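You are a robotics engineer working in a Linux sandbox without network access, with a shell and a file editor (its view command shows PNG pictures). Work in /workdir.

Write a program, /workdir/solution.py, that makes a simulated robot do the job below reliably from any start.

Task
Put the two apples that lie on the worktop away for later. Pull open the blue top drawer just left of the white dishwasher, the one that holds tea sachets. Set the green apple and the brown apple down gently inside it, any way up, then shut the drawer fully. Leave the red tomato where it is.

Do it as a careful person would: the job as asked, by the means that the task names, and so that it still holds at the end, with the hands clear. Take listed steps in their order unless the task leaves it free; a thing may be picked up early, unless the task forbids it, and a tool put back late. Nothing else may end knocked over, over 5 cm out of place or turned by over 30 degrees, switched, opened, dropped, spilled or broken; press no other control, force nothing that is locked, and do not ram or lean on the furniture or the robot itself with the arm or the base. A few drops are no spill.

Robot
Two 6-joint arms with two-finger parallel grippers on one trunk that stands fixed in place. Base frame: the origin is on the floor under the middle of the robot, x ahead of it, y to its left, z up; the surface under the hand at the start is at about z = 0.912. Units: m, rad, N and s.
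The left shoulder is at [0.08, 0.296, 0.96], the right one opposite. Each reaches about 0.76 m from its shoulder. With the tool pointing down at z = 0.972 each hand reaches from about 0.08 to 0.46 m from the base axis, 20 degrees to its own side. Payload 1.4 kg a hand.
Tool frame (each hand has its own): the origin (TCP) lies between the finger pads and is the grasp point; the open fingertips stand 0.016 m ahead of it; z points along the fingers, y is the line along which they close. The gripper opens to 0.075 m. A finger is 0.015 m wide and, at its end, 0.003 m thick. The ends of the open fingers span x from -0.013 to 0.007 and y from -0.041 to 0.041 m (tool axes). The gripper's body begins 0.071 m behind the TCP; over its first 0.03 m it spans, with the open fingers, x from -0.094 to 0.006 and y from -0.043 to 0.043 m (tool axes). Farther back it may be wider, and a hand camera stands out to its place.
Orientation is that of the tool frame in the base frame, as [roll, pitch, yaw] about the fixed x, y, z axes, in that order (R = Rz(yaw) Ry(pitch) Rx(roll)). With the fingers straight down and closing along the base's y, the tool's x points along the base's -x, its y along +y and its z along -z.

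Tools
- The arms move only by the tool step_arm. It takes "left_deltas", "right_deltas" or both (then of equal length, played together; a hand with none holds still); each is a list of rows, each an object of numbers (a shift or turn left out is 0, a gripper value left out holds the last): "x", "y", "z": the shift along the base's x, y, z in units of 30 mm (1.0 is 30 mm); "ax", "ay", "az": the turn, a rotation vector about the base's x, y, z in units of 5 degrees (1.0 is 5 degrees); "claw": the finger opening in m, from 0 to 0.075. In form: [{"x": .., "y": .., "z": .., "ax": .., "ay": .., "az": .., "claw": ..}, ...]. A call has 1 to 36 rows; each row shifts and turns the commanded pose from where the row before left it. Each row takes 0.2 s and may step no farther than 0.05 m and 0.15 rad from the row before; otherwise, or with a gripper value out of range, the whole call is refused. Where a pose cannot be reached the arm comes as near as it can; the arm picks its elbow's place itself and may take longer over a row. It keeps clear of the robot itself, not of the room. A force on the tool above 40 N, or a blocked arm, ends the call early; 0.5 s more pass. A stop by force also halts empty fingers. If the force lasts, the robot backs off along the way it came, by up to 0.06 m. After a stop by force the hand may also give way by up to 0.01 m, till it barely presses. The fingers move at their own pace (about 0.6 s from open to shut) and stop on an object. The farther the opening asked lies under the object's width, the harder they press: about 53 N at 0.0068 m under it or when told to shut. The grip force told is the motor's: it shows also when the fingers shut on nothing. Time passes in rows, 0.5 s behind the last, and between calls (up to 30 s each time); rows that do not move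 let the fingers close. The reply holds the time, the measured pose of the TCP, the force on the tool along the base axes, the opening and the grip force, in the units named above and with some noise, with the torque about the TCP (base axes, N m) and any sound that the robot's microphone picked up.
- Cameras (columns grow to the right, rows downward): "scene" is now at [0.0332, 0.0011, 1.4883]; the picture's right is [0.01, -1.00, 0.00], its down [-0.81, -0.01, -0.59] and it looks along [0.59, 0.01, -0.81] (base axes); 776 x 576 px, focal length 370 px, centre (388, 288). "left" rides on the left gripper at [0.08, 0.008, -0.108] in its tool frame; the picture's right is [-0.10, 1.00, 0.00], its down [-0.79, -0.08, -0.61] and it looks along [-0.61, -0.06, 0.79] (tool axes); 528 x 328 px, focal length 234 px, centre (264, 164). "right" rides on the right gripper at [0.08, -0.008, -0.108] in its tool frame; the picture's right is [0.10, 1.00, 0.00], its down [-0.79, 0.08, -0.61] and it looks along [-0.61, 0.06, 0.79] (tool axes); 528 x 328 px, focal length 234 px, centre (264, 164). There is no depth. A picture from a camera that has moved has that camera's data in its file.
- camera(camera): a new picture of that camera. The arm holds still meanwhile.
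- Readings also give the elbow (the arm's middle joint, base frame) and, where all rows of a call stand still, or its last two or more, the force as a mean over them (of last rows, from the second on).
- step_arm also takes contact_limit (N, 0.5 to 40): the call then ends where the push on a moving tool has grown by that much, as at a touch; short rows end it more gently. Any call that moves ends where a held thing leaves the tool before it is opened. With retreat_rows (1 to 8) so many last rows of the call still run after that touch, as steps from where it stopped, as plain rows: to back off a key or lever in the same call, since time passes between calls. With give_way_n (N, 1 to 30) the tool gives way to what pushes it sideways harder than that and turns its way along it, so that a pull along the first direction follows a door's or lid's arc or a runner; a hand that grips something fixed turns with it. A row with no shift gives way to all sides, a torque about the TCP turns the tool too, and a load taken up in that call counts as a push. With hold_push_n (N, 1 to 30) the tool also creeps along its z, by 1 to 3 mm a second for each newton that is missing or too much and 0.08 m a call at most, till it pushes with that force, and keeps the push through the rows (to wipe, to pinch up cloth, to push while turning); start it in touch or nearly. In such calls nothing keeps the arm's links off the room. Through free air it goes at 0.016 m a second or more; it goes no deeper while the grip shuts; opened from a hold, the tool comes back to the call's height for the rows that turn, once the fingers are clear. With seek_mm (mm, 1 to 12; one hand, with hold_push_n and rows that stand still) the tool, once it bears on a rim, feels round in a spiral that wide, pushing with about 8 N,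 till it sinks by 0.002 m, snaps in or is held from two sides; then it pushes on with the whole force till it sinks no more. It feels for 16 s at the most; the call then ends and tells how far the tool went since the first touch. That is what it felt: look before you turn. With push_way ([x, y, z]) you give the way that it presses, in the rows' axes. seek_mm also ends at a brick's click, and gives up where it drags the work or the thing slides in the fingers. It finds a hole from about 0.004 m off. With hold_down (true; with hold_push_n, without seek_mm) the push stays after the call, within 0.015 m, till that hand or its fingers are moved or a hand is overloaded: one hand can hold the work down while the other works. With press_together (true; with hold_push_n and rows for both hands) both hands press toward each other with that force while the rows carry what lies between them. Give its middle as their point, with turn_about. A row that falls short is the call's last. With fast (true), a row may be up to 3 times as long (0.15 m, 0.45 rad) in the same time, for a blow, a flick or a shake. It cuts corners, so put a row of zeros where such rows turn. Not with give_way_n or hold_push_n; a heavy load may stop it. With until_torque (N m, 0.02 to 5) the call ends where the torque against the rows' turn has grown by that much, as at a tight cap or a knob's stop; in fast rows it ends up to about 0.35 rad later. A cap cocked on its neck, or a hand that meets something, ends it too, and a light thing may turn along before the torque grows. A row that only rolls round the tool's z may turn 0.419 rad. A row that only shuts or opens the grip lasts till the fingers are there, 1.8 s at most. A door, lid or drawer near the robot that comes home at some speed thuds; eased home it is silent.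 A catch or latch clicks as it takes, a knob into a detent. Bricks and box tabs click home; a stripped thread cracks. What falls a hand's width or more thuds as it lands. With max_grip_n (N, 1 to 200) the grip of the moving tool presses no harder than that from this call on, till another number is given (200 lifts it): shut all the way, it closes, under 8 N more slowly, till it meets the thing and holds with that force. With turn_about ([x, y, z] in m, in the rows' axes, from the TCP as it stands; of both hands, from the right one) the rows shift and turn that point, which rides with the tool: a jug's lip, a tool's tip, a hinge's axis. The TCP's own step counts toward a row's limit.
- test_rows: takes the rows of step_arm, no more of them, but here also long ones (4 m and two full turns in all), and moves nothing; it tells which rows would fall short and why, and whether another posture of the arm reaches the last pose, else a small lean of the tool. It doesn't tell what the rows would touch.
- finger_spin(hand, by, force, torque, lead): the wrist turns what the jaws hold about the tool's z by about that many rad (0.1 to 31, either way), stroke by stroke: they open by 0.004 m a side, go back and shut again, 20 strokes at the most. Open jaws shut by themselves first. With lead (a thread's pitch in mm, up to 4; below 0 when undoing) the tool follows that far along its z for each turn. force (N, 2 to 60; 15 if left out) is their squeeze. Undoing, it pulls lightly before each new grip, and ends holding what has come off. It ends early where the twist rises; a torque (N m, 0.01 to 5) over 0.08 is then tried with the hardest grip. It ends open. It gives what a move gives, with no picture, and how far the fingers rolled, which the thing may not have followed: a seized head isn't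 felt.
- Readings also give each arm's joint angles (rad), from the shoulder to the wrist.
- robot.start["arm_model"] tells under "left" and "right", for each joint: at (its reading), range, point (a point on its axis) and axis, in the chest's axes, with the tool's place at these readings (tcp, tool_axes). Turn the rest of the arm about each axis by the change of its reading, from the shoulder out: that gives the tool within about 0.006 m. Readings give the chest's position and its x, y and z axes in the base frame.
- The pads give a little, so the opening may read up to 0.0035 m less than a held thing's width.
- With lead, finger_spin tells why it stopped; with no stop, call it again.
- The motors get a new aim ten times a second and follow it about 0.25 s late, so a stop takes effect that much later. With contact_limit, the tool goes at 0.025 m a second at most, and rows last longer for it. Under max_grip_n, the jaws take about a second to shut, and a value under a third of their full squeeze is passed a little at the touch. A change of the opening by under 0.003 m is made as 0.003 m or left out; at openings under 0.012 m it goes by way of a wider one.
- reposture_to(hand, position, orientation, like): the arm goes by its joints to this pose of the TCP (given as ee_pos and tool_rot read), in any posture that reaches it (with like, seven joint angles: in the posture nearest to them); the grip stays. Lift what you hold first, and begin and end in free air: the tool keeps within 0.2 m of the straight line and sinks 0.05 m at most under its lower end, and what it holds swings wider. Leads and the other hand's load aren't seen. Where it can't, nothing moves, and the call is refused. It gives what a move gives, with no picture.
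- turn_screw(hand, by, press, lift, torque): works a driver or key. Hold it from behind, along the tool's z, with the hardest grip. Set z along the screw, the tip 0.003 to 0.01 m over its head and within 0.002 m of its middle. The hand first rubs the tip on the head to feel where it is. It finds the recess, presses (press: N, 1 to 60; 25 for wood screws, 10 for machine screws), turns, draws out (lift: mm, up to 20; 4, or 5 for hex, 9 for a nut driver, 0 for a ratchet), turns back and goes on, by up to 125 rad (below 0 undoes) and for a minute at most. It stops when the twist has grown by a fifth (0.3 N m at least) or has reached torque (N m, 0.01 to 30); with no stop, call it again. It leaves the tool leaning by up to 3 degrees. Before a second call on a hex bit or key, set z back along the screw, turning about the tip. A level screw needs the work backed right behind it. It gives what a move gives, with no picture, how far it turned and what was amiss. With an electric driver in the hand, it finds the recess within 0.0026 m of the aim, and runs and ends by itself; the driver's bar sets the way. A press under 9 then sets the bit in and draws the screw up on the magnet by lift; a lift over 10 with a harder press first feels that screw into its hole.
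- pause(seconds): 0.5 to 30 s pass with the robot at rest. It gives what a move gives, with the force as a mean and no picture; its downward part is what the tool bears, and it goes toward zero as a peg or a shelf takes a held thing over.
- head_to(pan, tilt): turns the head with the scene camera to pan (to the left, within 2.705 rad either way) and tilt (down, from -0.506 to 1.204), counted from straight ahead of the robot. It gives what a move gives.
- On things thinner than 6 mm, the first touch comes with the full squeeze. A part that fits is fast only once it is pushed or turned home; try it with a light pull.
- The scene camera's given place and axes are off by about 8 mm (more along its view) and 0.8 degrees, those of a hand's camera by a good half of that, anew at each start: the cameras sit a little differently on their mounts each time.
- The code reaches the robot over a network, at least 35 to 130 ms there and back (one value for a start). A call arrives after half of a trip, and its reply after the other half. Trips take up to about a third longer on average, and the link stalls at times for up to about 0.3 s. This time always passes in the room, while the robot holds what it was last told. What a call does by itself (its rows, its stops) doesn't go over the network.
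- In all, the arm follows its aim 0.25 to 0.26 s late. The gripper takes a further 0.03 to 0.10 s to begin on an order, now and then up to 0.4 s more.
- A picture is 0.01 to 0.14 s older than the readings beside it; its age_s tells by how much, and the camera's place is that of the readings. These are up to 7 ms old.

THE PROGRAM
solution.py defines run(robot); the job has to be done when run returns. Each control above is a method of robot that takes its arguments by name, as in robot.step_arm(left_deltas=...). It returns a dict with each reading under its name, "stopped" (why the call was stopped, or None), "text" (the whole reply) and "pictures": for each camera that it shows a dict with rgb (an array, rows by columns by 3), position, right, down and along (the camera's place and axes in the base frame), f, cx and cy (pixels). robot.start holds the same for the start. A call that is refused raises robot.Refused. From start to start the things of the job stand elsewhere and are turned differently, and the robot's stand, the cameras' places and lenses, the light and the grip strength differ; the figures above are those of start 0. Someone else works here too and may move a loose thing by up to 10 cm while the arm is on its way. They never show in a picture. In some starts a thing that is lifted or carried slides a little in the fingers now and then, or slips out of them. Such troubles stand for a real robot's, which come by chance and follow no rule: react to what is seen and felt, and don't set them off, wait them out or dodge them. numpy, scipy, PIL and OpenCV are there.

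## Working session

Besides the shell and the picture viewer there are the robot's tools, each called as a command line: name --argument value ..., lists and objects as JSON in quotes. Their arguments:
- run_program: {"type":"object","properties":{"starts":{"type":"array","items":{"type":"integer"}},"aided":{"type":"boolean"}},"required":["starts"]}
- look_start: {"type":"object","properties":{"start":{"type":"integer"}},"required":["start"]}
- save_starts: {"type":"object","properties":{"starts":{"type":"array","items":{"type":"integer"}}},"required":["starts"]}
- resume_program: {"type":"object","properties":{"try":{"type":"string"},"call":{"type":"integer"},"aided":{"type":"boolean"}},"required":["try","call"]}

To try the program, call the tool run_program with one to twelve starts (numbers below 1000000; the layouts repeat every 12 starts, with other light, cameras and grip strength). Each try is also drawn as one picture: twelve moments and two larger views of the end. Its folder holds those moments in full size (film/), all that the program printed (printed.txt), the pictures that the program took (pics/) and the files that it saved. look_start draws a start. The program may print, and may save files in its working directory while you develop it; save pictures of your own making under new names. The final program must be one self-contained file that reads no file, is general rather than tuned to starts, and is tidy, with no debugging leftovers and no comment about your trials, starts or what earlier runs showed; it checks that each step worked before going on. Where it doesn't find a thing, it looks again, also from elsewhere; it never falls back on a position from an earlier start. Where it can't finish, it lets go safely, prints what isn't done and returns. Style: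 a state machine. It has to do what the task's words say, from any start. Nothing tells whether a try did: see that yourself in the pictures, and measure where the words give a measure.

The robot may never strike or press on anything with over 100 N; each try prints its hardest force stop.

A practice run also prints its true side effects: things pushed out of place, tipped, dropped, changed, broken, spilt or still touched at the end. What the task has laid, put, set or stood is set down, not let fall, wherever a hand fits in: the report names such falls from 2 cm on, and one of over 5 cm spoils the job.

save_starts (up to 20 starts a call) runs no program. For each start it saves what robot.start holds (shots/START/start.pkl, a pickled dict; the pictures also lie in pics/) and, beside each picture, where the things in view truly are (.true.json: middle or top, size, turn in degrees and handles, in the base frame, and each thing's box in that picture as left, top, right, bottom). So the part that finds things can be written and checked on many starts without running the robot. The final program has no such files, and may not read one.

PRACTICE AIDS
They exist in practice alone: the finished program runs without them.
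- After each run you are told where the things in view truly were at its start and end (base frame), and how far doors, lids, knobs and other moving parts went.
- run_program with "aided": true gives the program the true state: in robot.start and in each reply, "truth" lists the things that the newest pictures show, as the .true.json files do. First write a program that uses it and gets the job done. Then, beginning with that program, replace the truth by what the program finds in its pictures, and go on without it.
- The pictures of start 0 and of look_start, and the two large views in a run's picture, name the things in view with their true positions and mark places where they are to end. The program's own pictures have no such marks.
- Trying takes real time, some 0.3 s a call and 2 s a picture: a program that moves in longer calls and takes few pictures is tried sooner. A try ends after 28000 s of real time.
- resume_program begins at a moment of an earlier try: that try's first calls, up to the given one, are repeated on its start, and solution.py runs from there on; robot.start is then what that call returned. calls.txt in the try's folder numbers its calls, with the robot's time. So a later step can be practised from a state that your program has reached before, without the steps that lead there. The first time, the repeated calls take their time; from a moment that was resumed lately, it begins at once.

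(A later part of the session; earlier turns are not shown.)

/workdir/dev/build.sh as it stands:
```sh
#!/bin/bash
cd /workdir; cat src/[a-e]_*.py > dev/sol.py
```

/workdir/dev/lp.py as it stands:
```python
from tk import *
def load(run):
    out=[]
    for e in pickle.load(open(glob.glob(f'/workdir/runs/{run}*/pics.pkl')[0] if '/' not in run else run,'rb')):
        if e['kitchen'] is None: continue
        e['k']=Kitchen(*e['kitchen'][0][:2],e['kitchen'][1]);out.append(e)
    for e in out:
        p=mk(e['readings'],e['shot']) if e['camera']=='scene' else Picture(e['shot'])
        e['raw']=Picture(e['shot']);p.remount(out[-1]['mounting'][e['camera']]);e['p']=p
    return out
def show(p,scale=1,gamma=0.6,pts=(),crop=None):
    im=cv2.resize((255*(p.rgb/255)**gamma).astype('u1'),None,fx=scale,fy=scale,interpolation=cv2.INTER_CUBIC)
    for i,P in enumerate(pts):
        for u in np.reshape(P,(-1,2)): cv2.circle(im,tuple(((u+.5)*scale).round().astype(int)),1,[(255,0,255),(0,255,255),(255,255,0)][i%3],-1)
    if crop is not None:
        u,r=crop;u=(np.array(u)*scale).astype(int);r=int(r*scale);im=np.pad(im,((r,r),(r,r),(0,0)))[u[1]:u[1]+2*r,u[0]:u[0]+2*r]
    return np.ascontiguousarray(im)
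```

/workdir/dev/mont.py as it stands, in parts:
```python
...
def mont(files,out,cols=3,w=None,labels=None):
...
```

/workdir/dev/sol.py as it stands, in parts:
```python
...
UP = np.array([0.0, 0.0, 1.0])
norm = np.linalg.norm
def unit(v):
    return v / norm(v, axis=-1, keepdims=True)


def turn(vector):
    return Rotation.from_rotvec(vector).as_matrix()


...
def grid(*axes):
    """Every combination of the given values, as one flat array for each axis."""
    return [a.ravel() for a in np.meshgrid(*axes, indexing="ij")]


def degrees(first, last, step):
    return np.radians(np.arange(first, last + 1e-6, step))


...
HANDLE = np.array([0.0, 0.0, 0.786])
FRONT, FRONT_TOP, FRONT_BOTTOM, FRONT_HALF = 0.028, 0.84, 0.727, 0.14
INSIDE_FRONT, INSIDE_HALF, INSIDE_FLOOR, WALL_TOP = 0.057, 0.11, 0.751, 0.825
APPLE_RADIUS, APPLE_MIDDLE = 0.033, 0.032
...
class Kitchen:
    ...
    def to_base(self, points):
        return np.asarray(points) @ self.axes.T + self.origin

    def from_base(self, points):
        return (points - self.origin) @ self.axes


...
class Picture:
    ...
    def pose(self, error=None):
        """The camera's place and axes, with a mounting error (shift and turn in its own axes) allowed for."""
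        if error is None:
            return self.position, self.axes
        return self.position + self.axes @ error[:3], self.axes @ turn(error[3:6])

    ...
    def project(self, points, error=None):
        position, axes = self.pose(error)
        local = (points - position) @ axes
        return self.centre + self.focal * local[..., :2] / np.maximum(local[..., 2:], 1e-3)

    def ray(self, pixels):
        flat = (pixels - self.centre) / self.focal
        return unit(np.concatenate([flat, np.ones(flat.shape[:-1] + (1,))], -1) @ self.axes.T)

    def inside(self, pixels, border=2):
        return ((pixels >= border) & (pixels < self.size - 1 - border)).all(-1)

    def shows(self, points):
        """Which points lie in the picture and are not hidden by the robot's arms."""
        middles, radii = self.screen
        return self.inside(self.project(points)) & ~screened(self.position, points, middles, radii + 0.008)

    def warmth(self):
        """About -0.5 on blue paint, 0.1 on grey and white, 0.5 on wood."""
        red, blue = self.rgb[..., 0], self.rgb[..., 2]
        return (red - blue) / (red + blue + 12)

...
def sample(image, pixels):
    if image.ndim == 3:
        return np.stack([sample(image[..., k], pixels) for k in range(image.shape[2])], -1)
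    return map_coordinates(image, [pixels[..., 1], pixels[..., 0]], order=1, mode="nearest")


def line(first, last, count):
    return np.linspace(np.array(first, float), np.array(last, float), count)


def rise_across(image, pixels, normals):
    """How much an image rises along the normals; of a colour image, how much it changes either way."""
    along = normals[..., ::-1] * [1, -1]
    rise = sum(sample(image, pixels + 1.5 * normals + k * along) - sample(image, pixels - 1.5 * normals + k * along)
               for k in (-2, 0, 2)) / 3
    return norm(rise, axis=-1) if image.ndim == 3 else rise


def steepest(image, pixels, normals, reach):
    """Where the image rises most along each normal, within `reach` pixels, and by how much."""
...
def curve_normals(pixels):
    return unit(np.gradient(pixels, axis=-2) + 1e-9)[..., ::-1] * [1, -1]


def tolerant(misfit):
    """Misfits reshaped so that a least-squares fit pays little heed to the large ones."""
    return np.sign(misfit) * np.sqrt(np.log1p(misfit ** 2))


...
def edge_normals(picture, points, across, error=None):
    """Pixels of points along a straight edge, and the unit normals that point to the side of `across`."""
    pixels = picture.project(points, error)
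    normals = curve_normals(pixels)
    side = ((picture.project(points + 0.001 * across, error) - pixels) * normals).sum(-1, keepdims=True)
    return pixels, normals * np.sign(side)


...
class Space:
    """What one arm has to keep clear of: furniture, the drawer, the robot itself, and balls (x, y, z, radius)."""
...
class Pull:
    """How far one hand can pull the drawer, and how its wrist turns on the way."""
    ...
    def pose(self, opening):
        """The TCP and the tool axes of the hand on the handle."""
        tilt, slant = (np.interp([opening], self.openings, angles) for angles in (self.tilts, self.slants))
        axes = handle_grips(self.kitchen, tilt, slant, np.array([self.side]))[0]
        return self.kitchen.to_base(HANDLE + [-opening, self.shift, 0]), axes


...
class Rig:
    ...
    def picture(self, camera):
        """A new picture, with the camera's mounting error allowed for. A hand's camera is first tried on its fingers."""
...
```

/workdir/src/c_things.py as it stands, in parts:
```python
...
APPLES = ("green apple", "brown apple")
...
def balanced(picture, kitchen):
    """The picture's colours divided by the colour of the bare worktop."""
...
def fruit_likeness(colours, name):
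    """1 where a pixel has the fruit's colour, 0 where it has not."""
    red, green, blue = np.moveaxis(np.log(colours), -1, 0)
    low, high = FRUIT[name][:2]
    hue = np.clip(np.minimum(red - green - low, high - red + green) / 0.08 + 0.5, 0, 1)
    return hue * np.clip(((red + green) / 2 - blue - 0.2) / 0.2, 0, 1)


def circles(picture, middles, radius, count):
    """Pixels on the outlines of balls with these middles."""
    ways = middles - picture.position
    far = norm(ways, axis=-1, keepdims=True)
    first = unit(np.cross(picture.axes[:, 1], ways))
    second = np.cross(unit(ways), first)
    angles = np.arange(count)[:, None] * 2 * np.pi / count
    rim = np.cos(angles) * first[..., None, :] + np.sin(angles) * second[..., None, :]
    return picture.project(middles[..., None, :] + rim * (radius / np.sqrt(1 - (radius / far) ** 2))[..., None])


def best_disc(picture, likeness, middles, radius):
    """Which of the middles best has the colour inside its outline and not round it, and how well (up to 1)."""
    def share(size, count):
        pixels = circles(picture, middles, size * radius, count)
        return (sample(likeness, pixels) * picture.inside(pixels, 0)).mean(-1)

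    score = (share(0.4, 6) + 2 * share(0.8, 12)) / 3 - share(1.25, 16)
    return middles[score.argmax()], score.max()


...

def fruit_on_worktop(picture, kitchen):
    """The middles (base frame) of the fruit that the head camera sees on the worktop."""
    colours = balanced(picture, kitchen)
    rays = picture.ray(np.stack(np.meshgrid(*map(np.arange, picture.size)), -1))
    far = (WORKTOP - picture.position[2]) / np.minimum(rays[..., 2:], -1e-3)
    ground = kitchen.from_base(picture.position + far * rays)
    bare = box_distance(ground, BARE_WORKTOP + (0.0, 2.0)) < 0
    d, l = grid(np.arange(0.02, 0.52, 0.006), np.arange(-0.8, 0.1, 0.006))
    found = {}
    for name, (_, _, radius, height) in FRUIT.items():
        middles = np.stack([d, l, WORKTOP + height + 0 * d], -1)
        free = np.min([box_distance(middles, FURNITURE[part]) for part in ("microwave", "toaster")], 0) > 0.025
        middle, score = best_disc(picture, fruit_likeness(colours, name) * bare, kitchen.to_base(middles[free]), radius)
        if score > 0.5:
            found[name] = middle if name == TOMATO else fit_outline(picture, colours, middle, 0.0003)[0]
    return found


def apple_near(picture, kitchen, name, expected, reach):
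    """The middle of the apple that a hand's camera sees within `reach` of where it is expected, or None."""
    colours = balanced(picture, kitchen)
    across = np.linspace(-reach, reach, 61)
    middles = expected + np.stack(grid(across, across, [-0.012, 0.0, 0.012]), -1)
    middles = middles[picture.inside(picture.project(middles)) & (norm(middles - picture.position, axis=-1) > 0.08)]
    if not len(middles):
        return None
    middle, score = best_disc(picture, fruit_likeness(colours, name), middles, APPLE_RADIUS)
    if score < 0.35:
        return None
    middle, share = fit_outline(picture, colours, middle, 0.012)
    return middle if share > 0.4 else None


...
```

View /workdir/dev/m1.png

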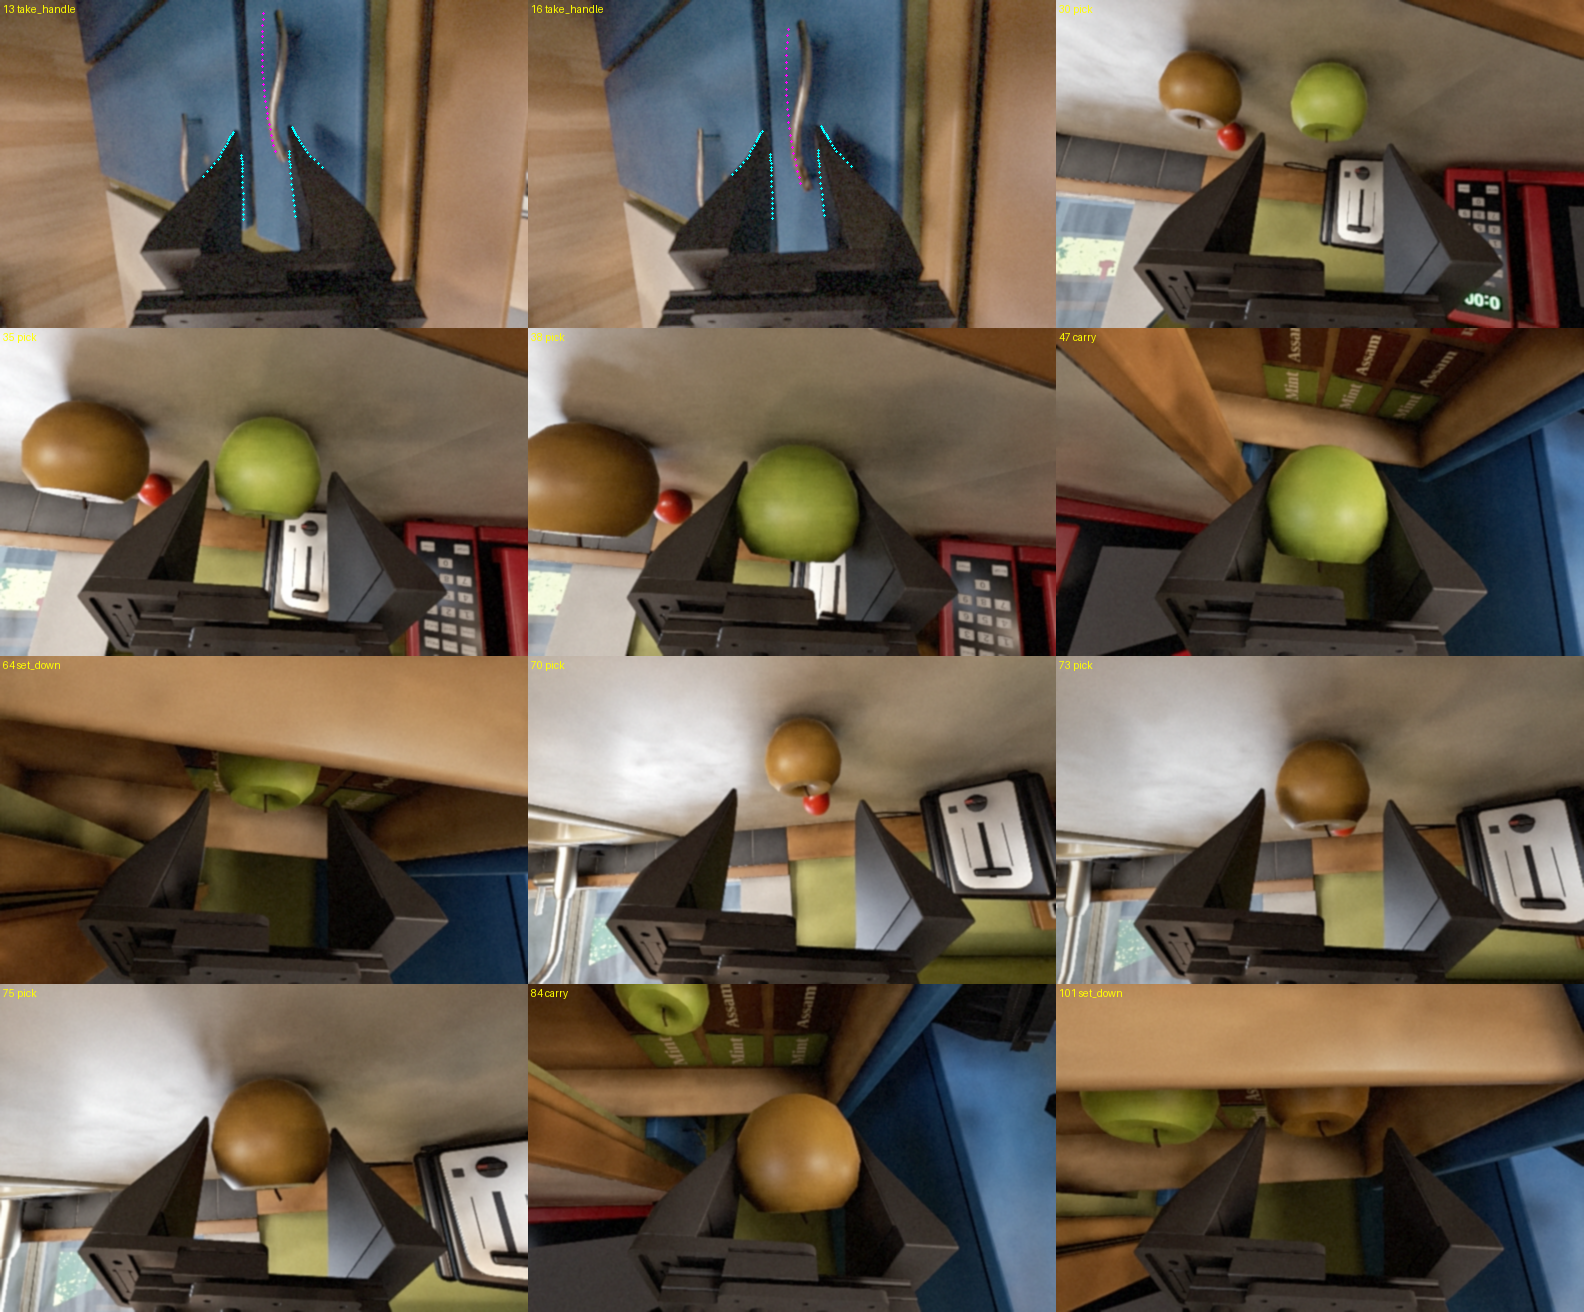

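View /workdir/dev/m2.png

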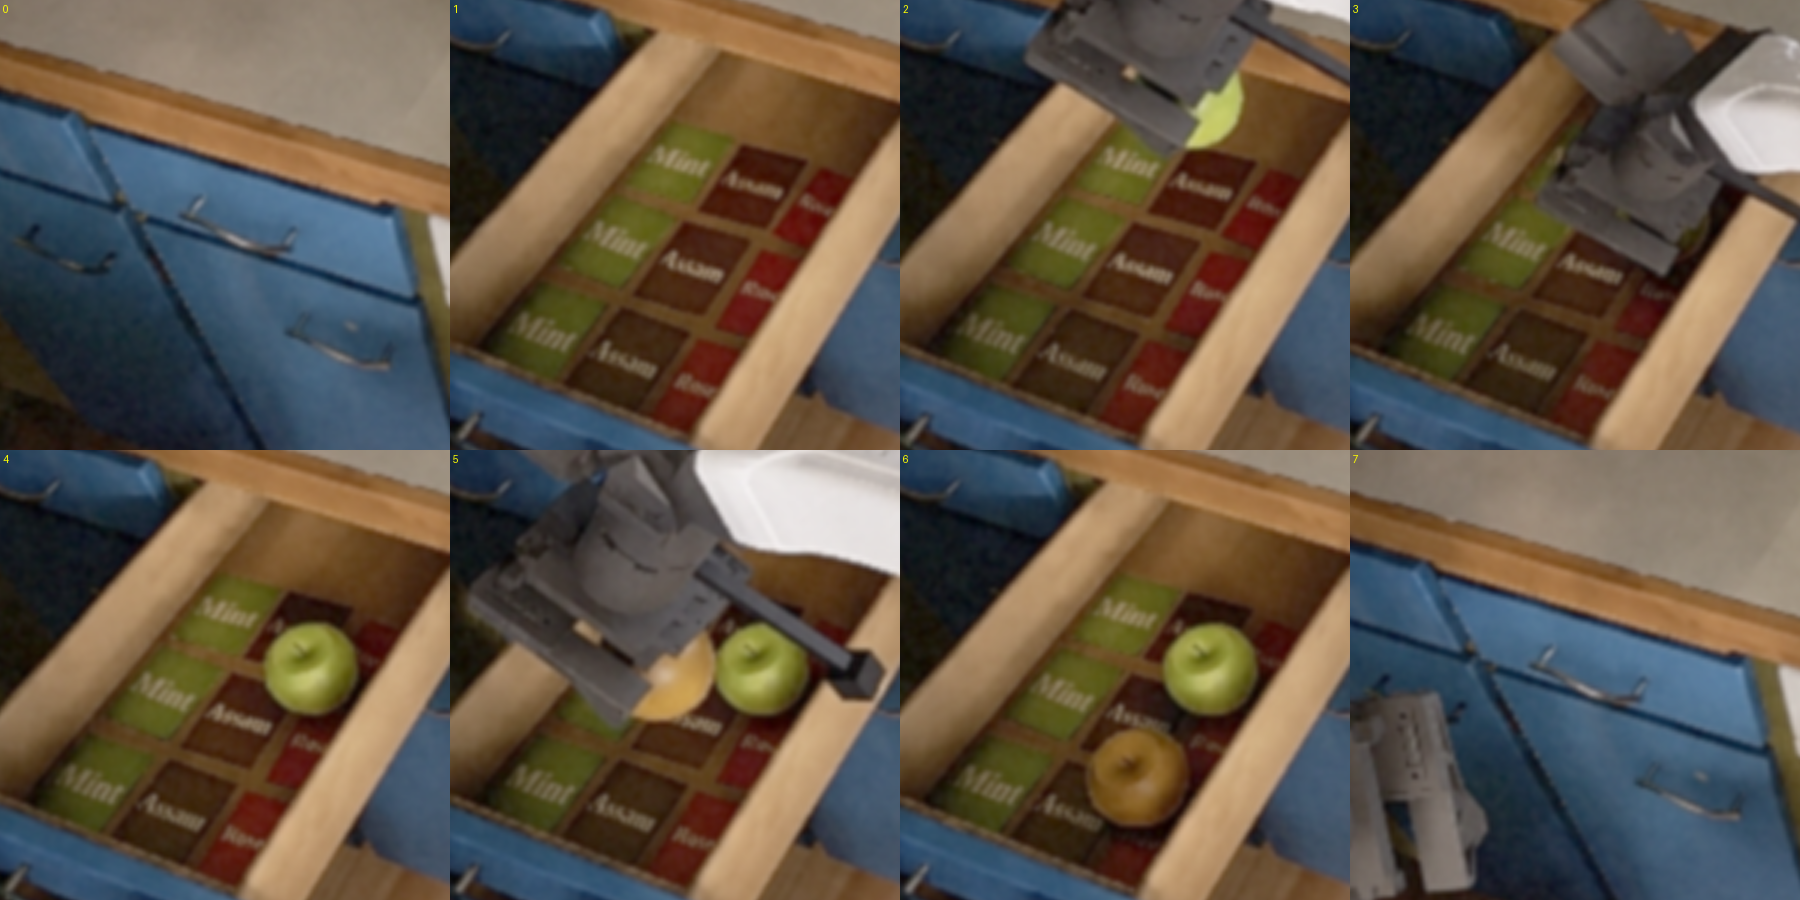

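```bash
cd /workdir; python3 - <<'E'
s=open('src/c_things.py').read()
a=s.index('def circles(');b=s.index('def best_disc')
s=s[:a]+'''def rim_points(picture, middles, radius, count):
    """Points round the outlines that balls with these middles have in the picture."""
    ways = middles - picture.position
    far = norm(ways, axis=-1, keepdims=True)
    first = unit(np.cross(picture.axes[:, 1], ways))
    second = np.cross(unit(ways), first)
    angles = np.arange(count)[:, None] * 2 * np.pi / count
    rim = np.cos(angles) * first[..., None, :] + np.sin(angles) * second[..., None, :]
    return middles[..., None, :] + rim * (radius / np.sqrt(1 - (radius / far) ** 2))[..., None]


def mean_on_circle(picture, image, middles, radius, count):
    pixels = picture.project(rim_points(picture, middles, radius, count))
    return (sample(image, pixels) * picture.inside(pixels, 0)).mean(-1)


def disc_mean(picture, image, middles, radius):
    return (mean_on_circle(picture, image, middles, 0.4 * radius, 6)
            + 2 * mean_on_circle(picture, image, middles, 0.8 * radius, 12)) / 3


def outline_strength(picture, image, middles):
    """How much of an apple's outline (up to 1) shows as an edge round each of the middles."""
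    pixels = picture.project(rim_points(picture, middles, APPLE_RADIUS, 24))
    rise = rise_across(image, pixels, unit(pixels.mean(-2, keepdims=True) - pixels))
    return np.tanh(rise / 0.25).mean(-1)


def best_disc(picture, likeness, middles, radius):
    """Which of the middles best has the colour inside its outline and not round it, and how well (up to 1)."""
    score = disc_mean(picture, likeness, middles, radius) - mean_on_circle(picture, likeness, middles, 1.2 * radius, 16)
    return middles[score.argmax()], score.max()


def fit_outline(picture, colours, start, height_spread):
    """Fits an apple to the outline near `start`; also gives the share of the outline that fits.

    An apple is a ball but for its flat top, which is left out."""
    red, green, blue = np.moveaxis(np.log(colours + 0.05), -1, 0)
    image = np.stack([red - green, (red + green) / 2 - blue, 0.4 * green], -1)
    middle = start
    for part in (0.2, 0.1, 0.06):
        rim = rim_points(picture, middle, APPLE_RADIUS, 72)
        pixels = picture.project(rim[rim[:, 2] < middle[2] + 0.023])
        inward = picture.project(middle) - pixels
        size = norm(inward, axis=-1).mean()
        found, rise = steepest(image, pixels, unit(inward), max(part * size, 2))
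        rays = picture.ray(found[(rise > 0.06) & picture.inside(found)])

        def misfit(place):
            return norm(np.cross(place - picture.position, rays), axis=-1) - APPLE_RADIUS

        middle = least_squares(lambda v: np.append(tolerant(misfit(v) / (0.012 * part)), (v - start) / [
            0.03, 0.03, height_spread]), middle, x_scale=0.01, max_nfev=25).x
    return middle, (abs(misfit(middle)) < max(0.0012, APPLE_RADIUS / size)).sum() / len(pixels)


'''+s[s.index('def fruit_on_worktop'):]
a=s.index('def apple_near(')
s=s[:a]+'''def apple_in_drawer(picture, kitchen, name, opening):
    """The middle of the apple if the head camera sees it in the drawer, else None."""
    colours = balanced(picture, kitchen)
    d, l = grid(np.arange(INSIDE_FRONT - opening + 0.026, 0.03, 0.003), np.arange(-0.081, 0.082, 0.003))
    if not len(d):
        return None
    middles = kitchen.to_base(np.stack([d, l, INSIDE_FLOOR + APPLE_MIDDLE + 0 * d], -1))
    image = picture.colours()
    rough = norm(np.stack(np.gradient(image, axis=(0, 1)), -1), axis=(-2, -1))
    smooth = fruit_likeness(colours, name) * np.exp(-(rough / 0.15) ** 2)
    score = disc_mean(picture, smooth, middles, 0.85 * APPLE_RADIUS) * outline_strength(picture, image, middles)
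    apple_in_drawer.score = score.max()
    return middles[score.argmax()] if score.max() > 0.4 else None


def apple_near(picture, kitchen, name, expected, reach):
    """The middle of the apple that a hand's camera sees within `reach` of where it is expected, or None."""
    colours = balanced(picture, kitchen)
    across = np.linspace(-reach, reach, 41)
    middles = expected + np.stack(grid(across, across, np.array([-0.2, 0.0, 0.2]) * reach), -1)
    middles = middles[picture.inside(picture.project(middles)) & (norm(middles - picture.position, axis=-1) > 0.08)]
    if not len(middles):
        return None
    rough, score = best_disc(picture, fruit_likeness(colours, name), middles, APPLE_RADIUS)
    if score < 0.35:
        return None
    middle, share = max((fit_outline(picture, colours, picture.position + (rough - picture.position) * scale, 0.012)
                         for scale in (0.93, 1.0, 1.07)), key=lambda fit: fit[1])
    apple_near.score = (score, share)
    return middle if share > 0.4 else None


# -------------------------------------------------------------------------------- finding the drawer

def bar_points(opening):
    """The middle line of the handle's bowed bar, in the kitchen's axes."""
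    l = np.linspace(-0.046, 0.046, 25)
    return HANDLE + np.stack([0.0045 * (1 - np.cos(l / 0.053 * np.pi)) - opening, l, 0 * l], -1)


def handle_shift(picture, kitchen, grip, opening, expected):
    """How far along the way the fingers close a hand's camera sees the bar from where it is expected, or None.

    `grip` is the pose of the hand on the handle. The bar is warmer in colour than the paint to either side."""
    point, (_, closing, ahead) = grip[0], grip[1].T
    image = cv2.GaussianBlur(picture.warmth(), (0, 0), 1.5)
    shift, along, roll = grid(np.arange(-0.025, 0.0251, 0.001), np.arange(-0.016, 0.0161, 0.008), degrees(-10, 10, 2))
    bars = kitchen.to_base(bar_points(opening)) - point + along[:, None, None] * kitchen.leftward
    bars = bars @ turn(roll[:, None] * ahead) + point + expected + shift[:, None, None] * closing
    pixels = picture.project(bars)
    aside = curve_normals(pixels) * 0.008 * picture.focal / norm(bars - picture.position, axis=-1, keepdims=True)
    sides = np.maximum(sample(image, pixels + aside), sample(image, pixels - aside))
    score = (np.tanh((sample(image, pixels) - sides) / 0.3) * picture.inside(pixels)).mean(-1)
    best = score.argmax()
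    handle_shift.score = (score[best], along[best], np.degrees(roll[best]))
    return shift[best] if score[best] > 0.3 else None


def drawer_opening(picture, kitchen):
    """How far the drawer stands open in a picture of the head camera, or None if it is not seen."""
    image = picture.warmth()
    openings = np.arange(-0.01, 0.35, 0.001)
    pulled = -openings[:, None, None] * kitchen.inward
    back = FRONT + 0.015
    score = 0
    for first, last, across, least in (
            ((FRONT, -0.13, FRONT_BOTTOM), (FRONT, 0.13, FRONT_BOTTOM), -UP, -1),
            ((back, -FRONT_HALF, 0.735), (back, -FRONT_HALF, 0.82), kitchen.inward, -1),
            ((back, -0.11, FRONT_TOP), (back, 0.11, FRONT_TOP), kitchen.inward, 0.02)):
        points = kitchen.to_base(line(first, last, 16)) + pulled
        rise = rise_across(image, *edge_normals(picture, points, across))
        score = score + (np.tanh(rise / 0.4) * picture.shows(points)).mean(1) * (openings > least)
    drawer_opening.score = score.max()
    return openings[score.argmax()] if score.max() > 0.5 else None


def drawer_gap(picture, shut_picture, kitchen):
    """How far the handle stands out from its place in the picture of the shut drawer; None if not within 0.03."""
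    l, z = grid(np.arange(-0.06, 0.061, 0.002), np.arange(-0.014, 0.0141, 0.002))
    patch = kitchen.to_base(HANDLE + np.stack([0.004 + 0 * l, l, z], -1))
    patch = patch[picture.shows(patch) & shut_picture.shows(patch)]
    if len(patch) < len(l) / 3:
        return None

    def pattern(source, points):
        image = source.colours()
        values = sample(image - cv2.GaussianBlur(image, (0, 0), 4), source.project(points))
        return unit((values - values.mean(-2, keepdims=True)).reshape(values.shape[:-2] + (-1,)))

    gaps = np.arange(-0.005, 0.03, 0.0005)
    likeness = pattern(picture, patch - gaps[:, None, None] * kitchen.inward) @ pattern(shut_picture, patch)
    drawer_gap.score = likeness.max()
    return gaps[likeness.argmax()] if likeness.max() > 0.55 else None
'''
open('src/c_things.py','w').write(s)
E
dev/build.sh; cd dev; cat > t6.py <<'E'
from lp import *
E=load('008');ims=[];lab=[];pl=Pull(Space('left',E[0]['k'],None,[]));ref=E[0]['p']
for e in E:
    p=e['p'];k=e['k'];h=e['camera']
    if 'take_handle' in e['tag']:
        g=pl.pose(0);sh=handle_shift(p,k,g,0,np.zeros(3));print(e['tag'],sh,handle_shift.score);_,al,ro=handle_shift.score
        b=(k.to_base(bar_points(0))-g[0]+al*k.leftward)@turn(np.radians(ro)*g[1][:,2])+g[0]+sh*g[1][:,1]
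        ims.append(show(p,2,0.5,[p.project(b)],crop=((270,110),110)));lab.append(e['tag'])
    if e['tag'].endswith('pick') and e['readings'][h+'_width']>0.07:
        n=APPLES[e['n']>60];t=time.time();m=apple_near(p,k,n,e['fruit'][n],0.04);print(e['tag'],k.from_base(m),apple_near.score,time.time()-t)
        ims.append(show(p,2,0.7,[p.project(rim_points(p,m,0.033,50))],crop=(p.project(m),110)));lab.append(e['tag'])
    if 'overview' in e['tag']:
        o=0.211-k.from_base(np.array(e['truth']['toaster drawer']['centre']))[0]
        print(e['tag'],round(o,3),drawer_opening(p,k),drawer_opening.score,drawer_gap(p,ref,k),drawer_gap.score,{n:k.from_base(v) for n,v in fruit_on_worktop(p,k).items()})
        for n in APPLES:
            m=apple_in_drawer(p,k,n,o)
            if o>0.1: print('   ',n,None if m is None else k.from_base(m),apple_in_drawer.score)
mont(ims,'m1.png',4,None,lab)
E
python3 t6.py
```

```text
10 overview<survey -0.0 0.006999999999999987 1.1092248 -4.336808689942018e-18 1.0000002 {'green apple': array([ 0.1163, -0.2516,  0.944 ]), 'brown apple': array([ 0.1445, -0.3614,  0.9439]), 'tomato': array([ 0.308, -0.356,  0.933])}
13 take_handle 0.007000000000000027 (np.float32(0.84686106), np.float64(-0.008), np.float64(-8.0))
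16 take_handle 0.006000000000000026 (np.float32(0.91652954), np.float64(-0.008), np.float64(-6.000000000000001))
27 overview<choose 0.288 0.28799999999999976 1.8874481 None 0.23976597 {'green apple': array([ 0.1161, -0.2513,  0.944 ]), 'brown apple': array([ 0.1445, -0.361 ,  0.9439]), 'tomato': array([ 0.308, -0.356,  0.933])}
    green apple None 0.39183903
    brown apple [0.0287 0.048  0.783 ] 0.63761204
30 pick [ 0.1174 -0.246   0.943 ] (np.float32(0.99350876), np.float64(0.875)) 0.1078042984008789
33 pick [ 0.1195 -0.2477  0.943 ] (np.float32(0.98752546), np.float64(0.9636363636363636)) 0.12096381187438965
35 pick [ 0.1195 -0.2479  0.9426] (np.float32(0.88795704), np.float64(0.8333333333333334)) 0.11849546432495117
67 overview<choose 0.29 0.28999999999999976 1.900994 None 0.12529047 {'brown apple': array([ 0.1446, -0.3613,  0.9439]), 'tomato': array([ 0.308, -0.356,  0.933])}
    green apple [-0.0837  0.045   0.783 ] 0.45555434
    brown apple [0.0273 0.045  0.783 ] 0.581783
70 pick [ 0.1484 -0.3562  0.941 ] (np.float32(0.9967698), np.float64(0.875)) 0.11085629463195801
73 pick [ 0.1489 -0.3588  0.9416] (np.float32(1.0), np.float64(0.8545454545454545)) 0.1267683506011963
75 pick [ 0.1484 -0.3602  0.942 ] (np.float32(0.87749505), np.float64(0.7962962962962963)) 0.12023138999938965
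104 overview<choose 0.291 0.29099999999999976 1.8373399 None 0.16293192 {'tomato': array([ 0.308, -0.356,  0.933])}
    green apple [-0.0821  0.045   0.783 ] 0.4167482
    brown apple [0.0289 0.045  0.783 ] 0.64463854
116 overview<push_drawer -0.0 0.006999999999999987 1.09383 -4.336808689942018e-18 0.985524 {'tomato': array([ 0.308, -0.356,  0.933])}
```

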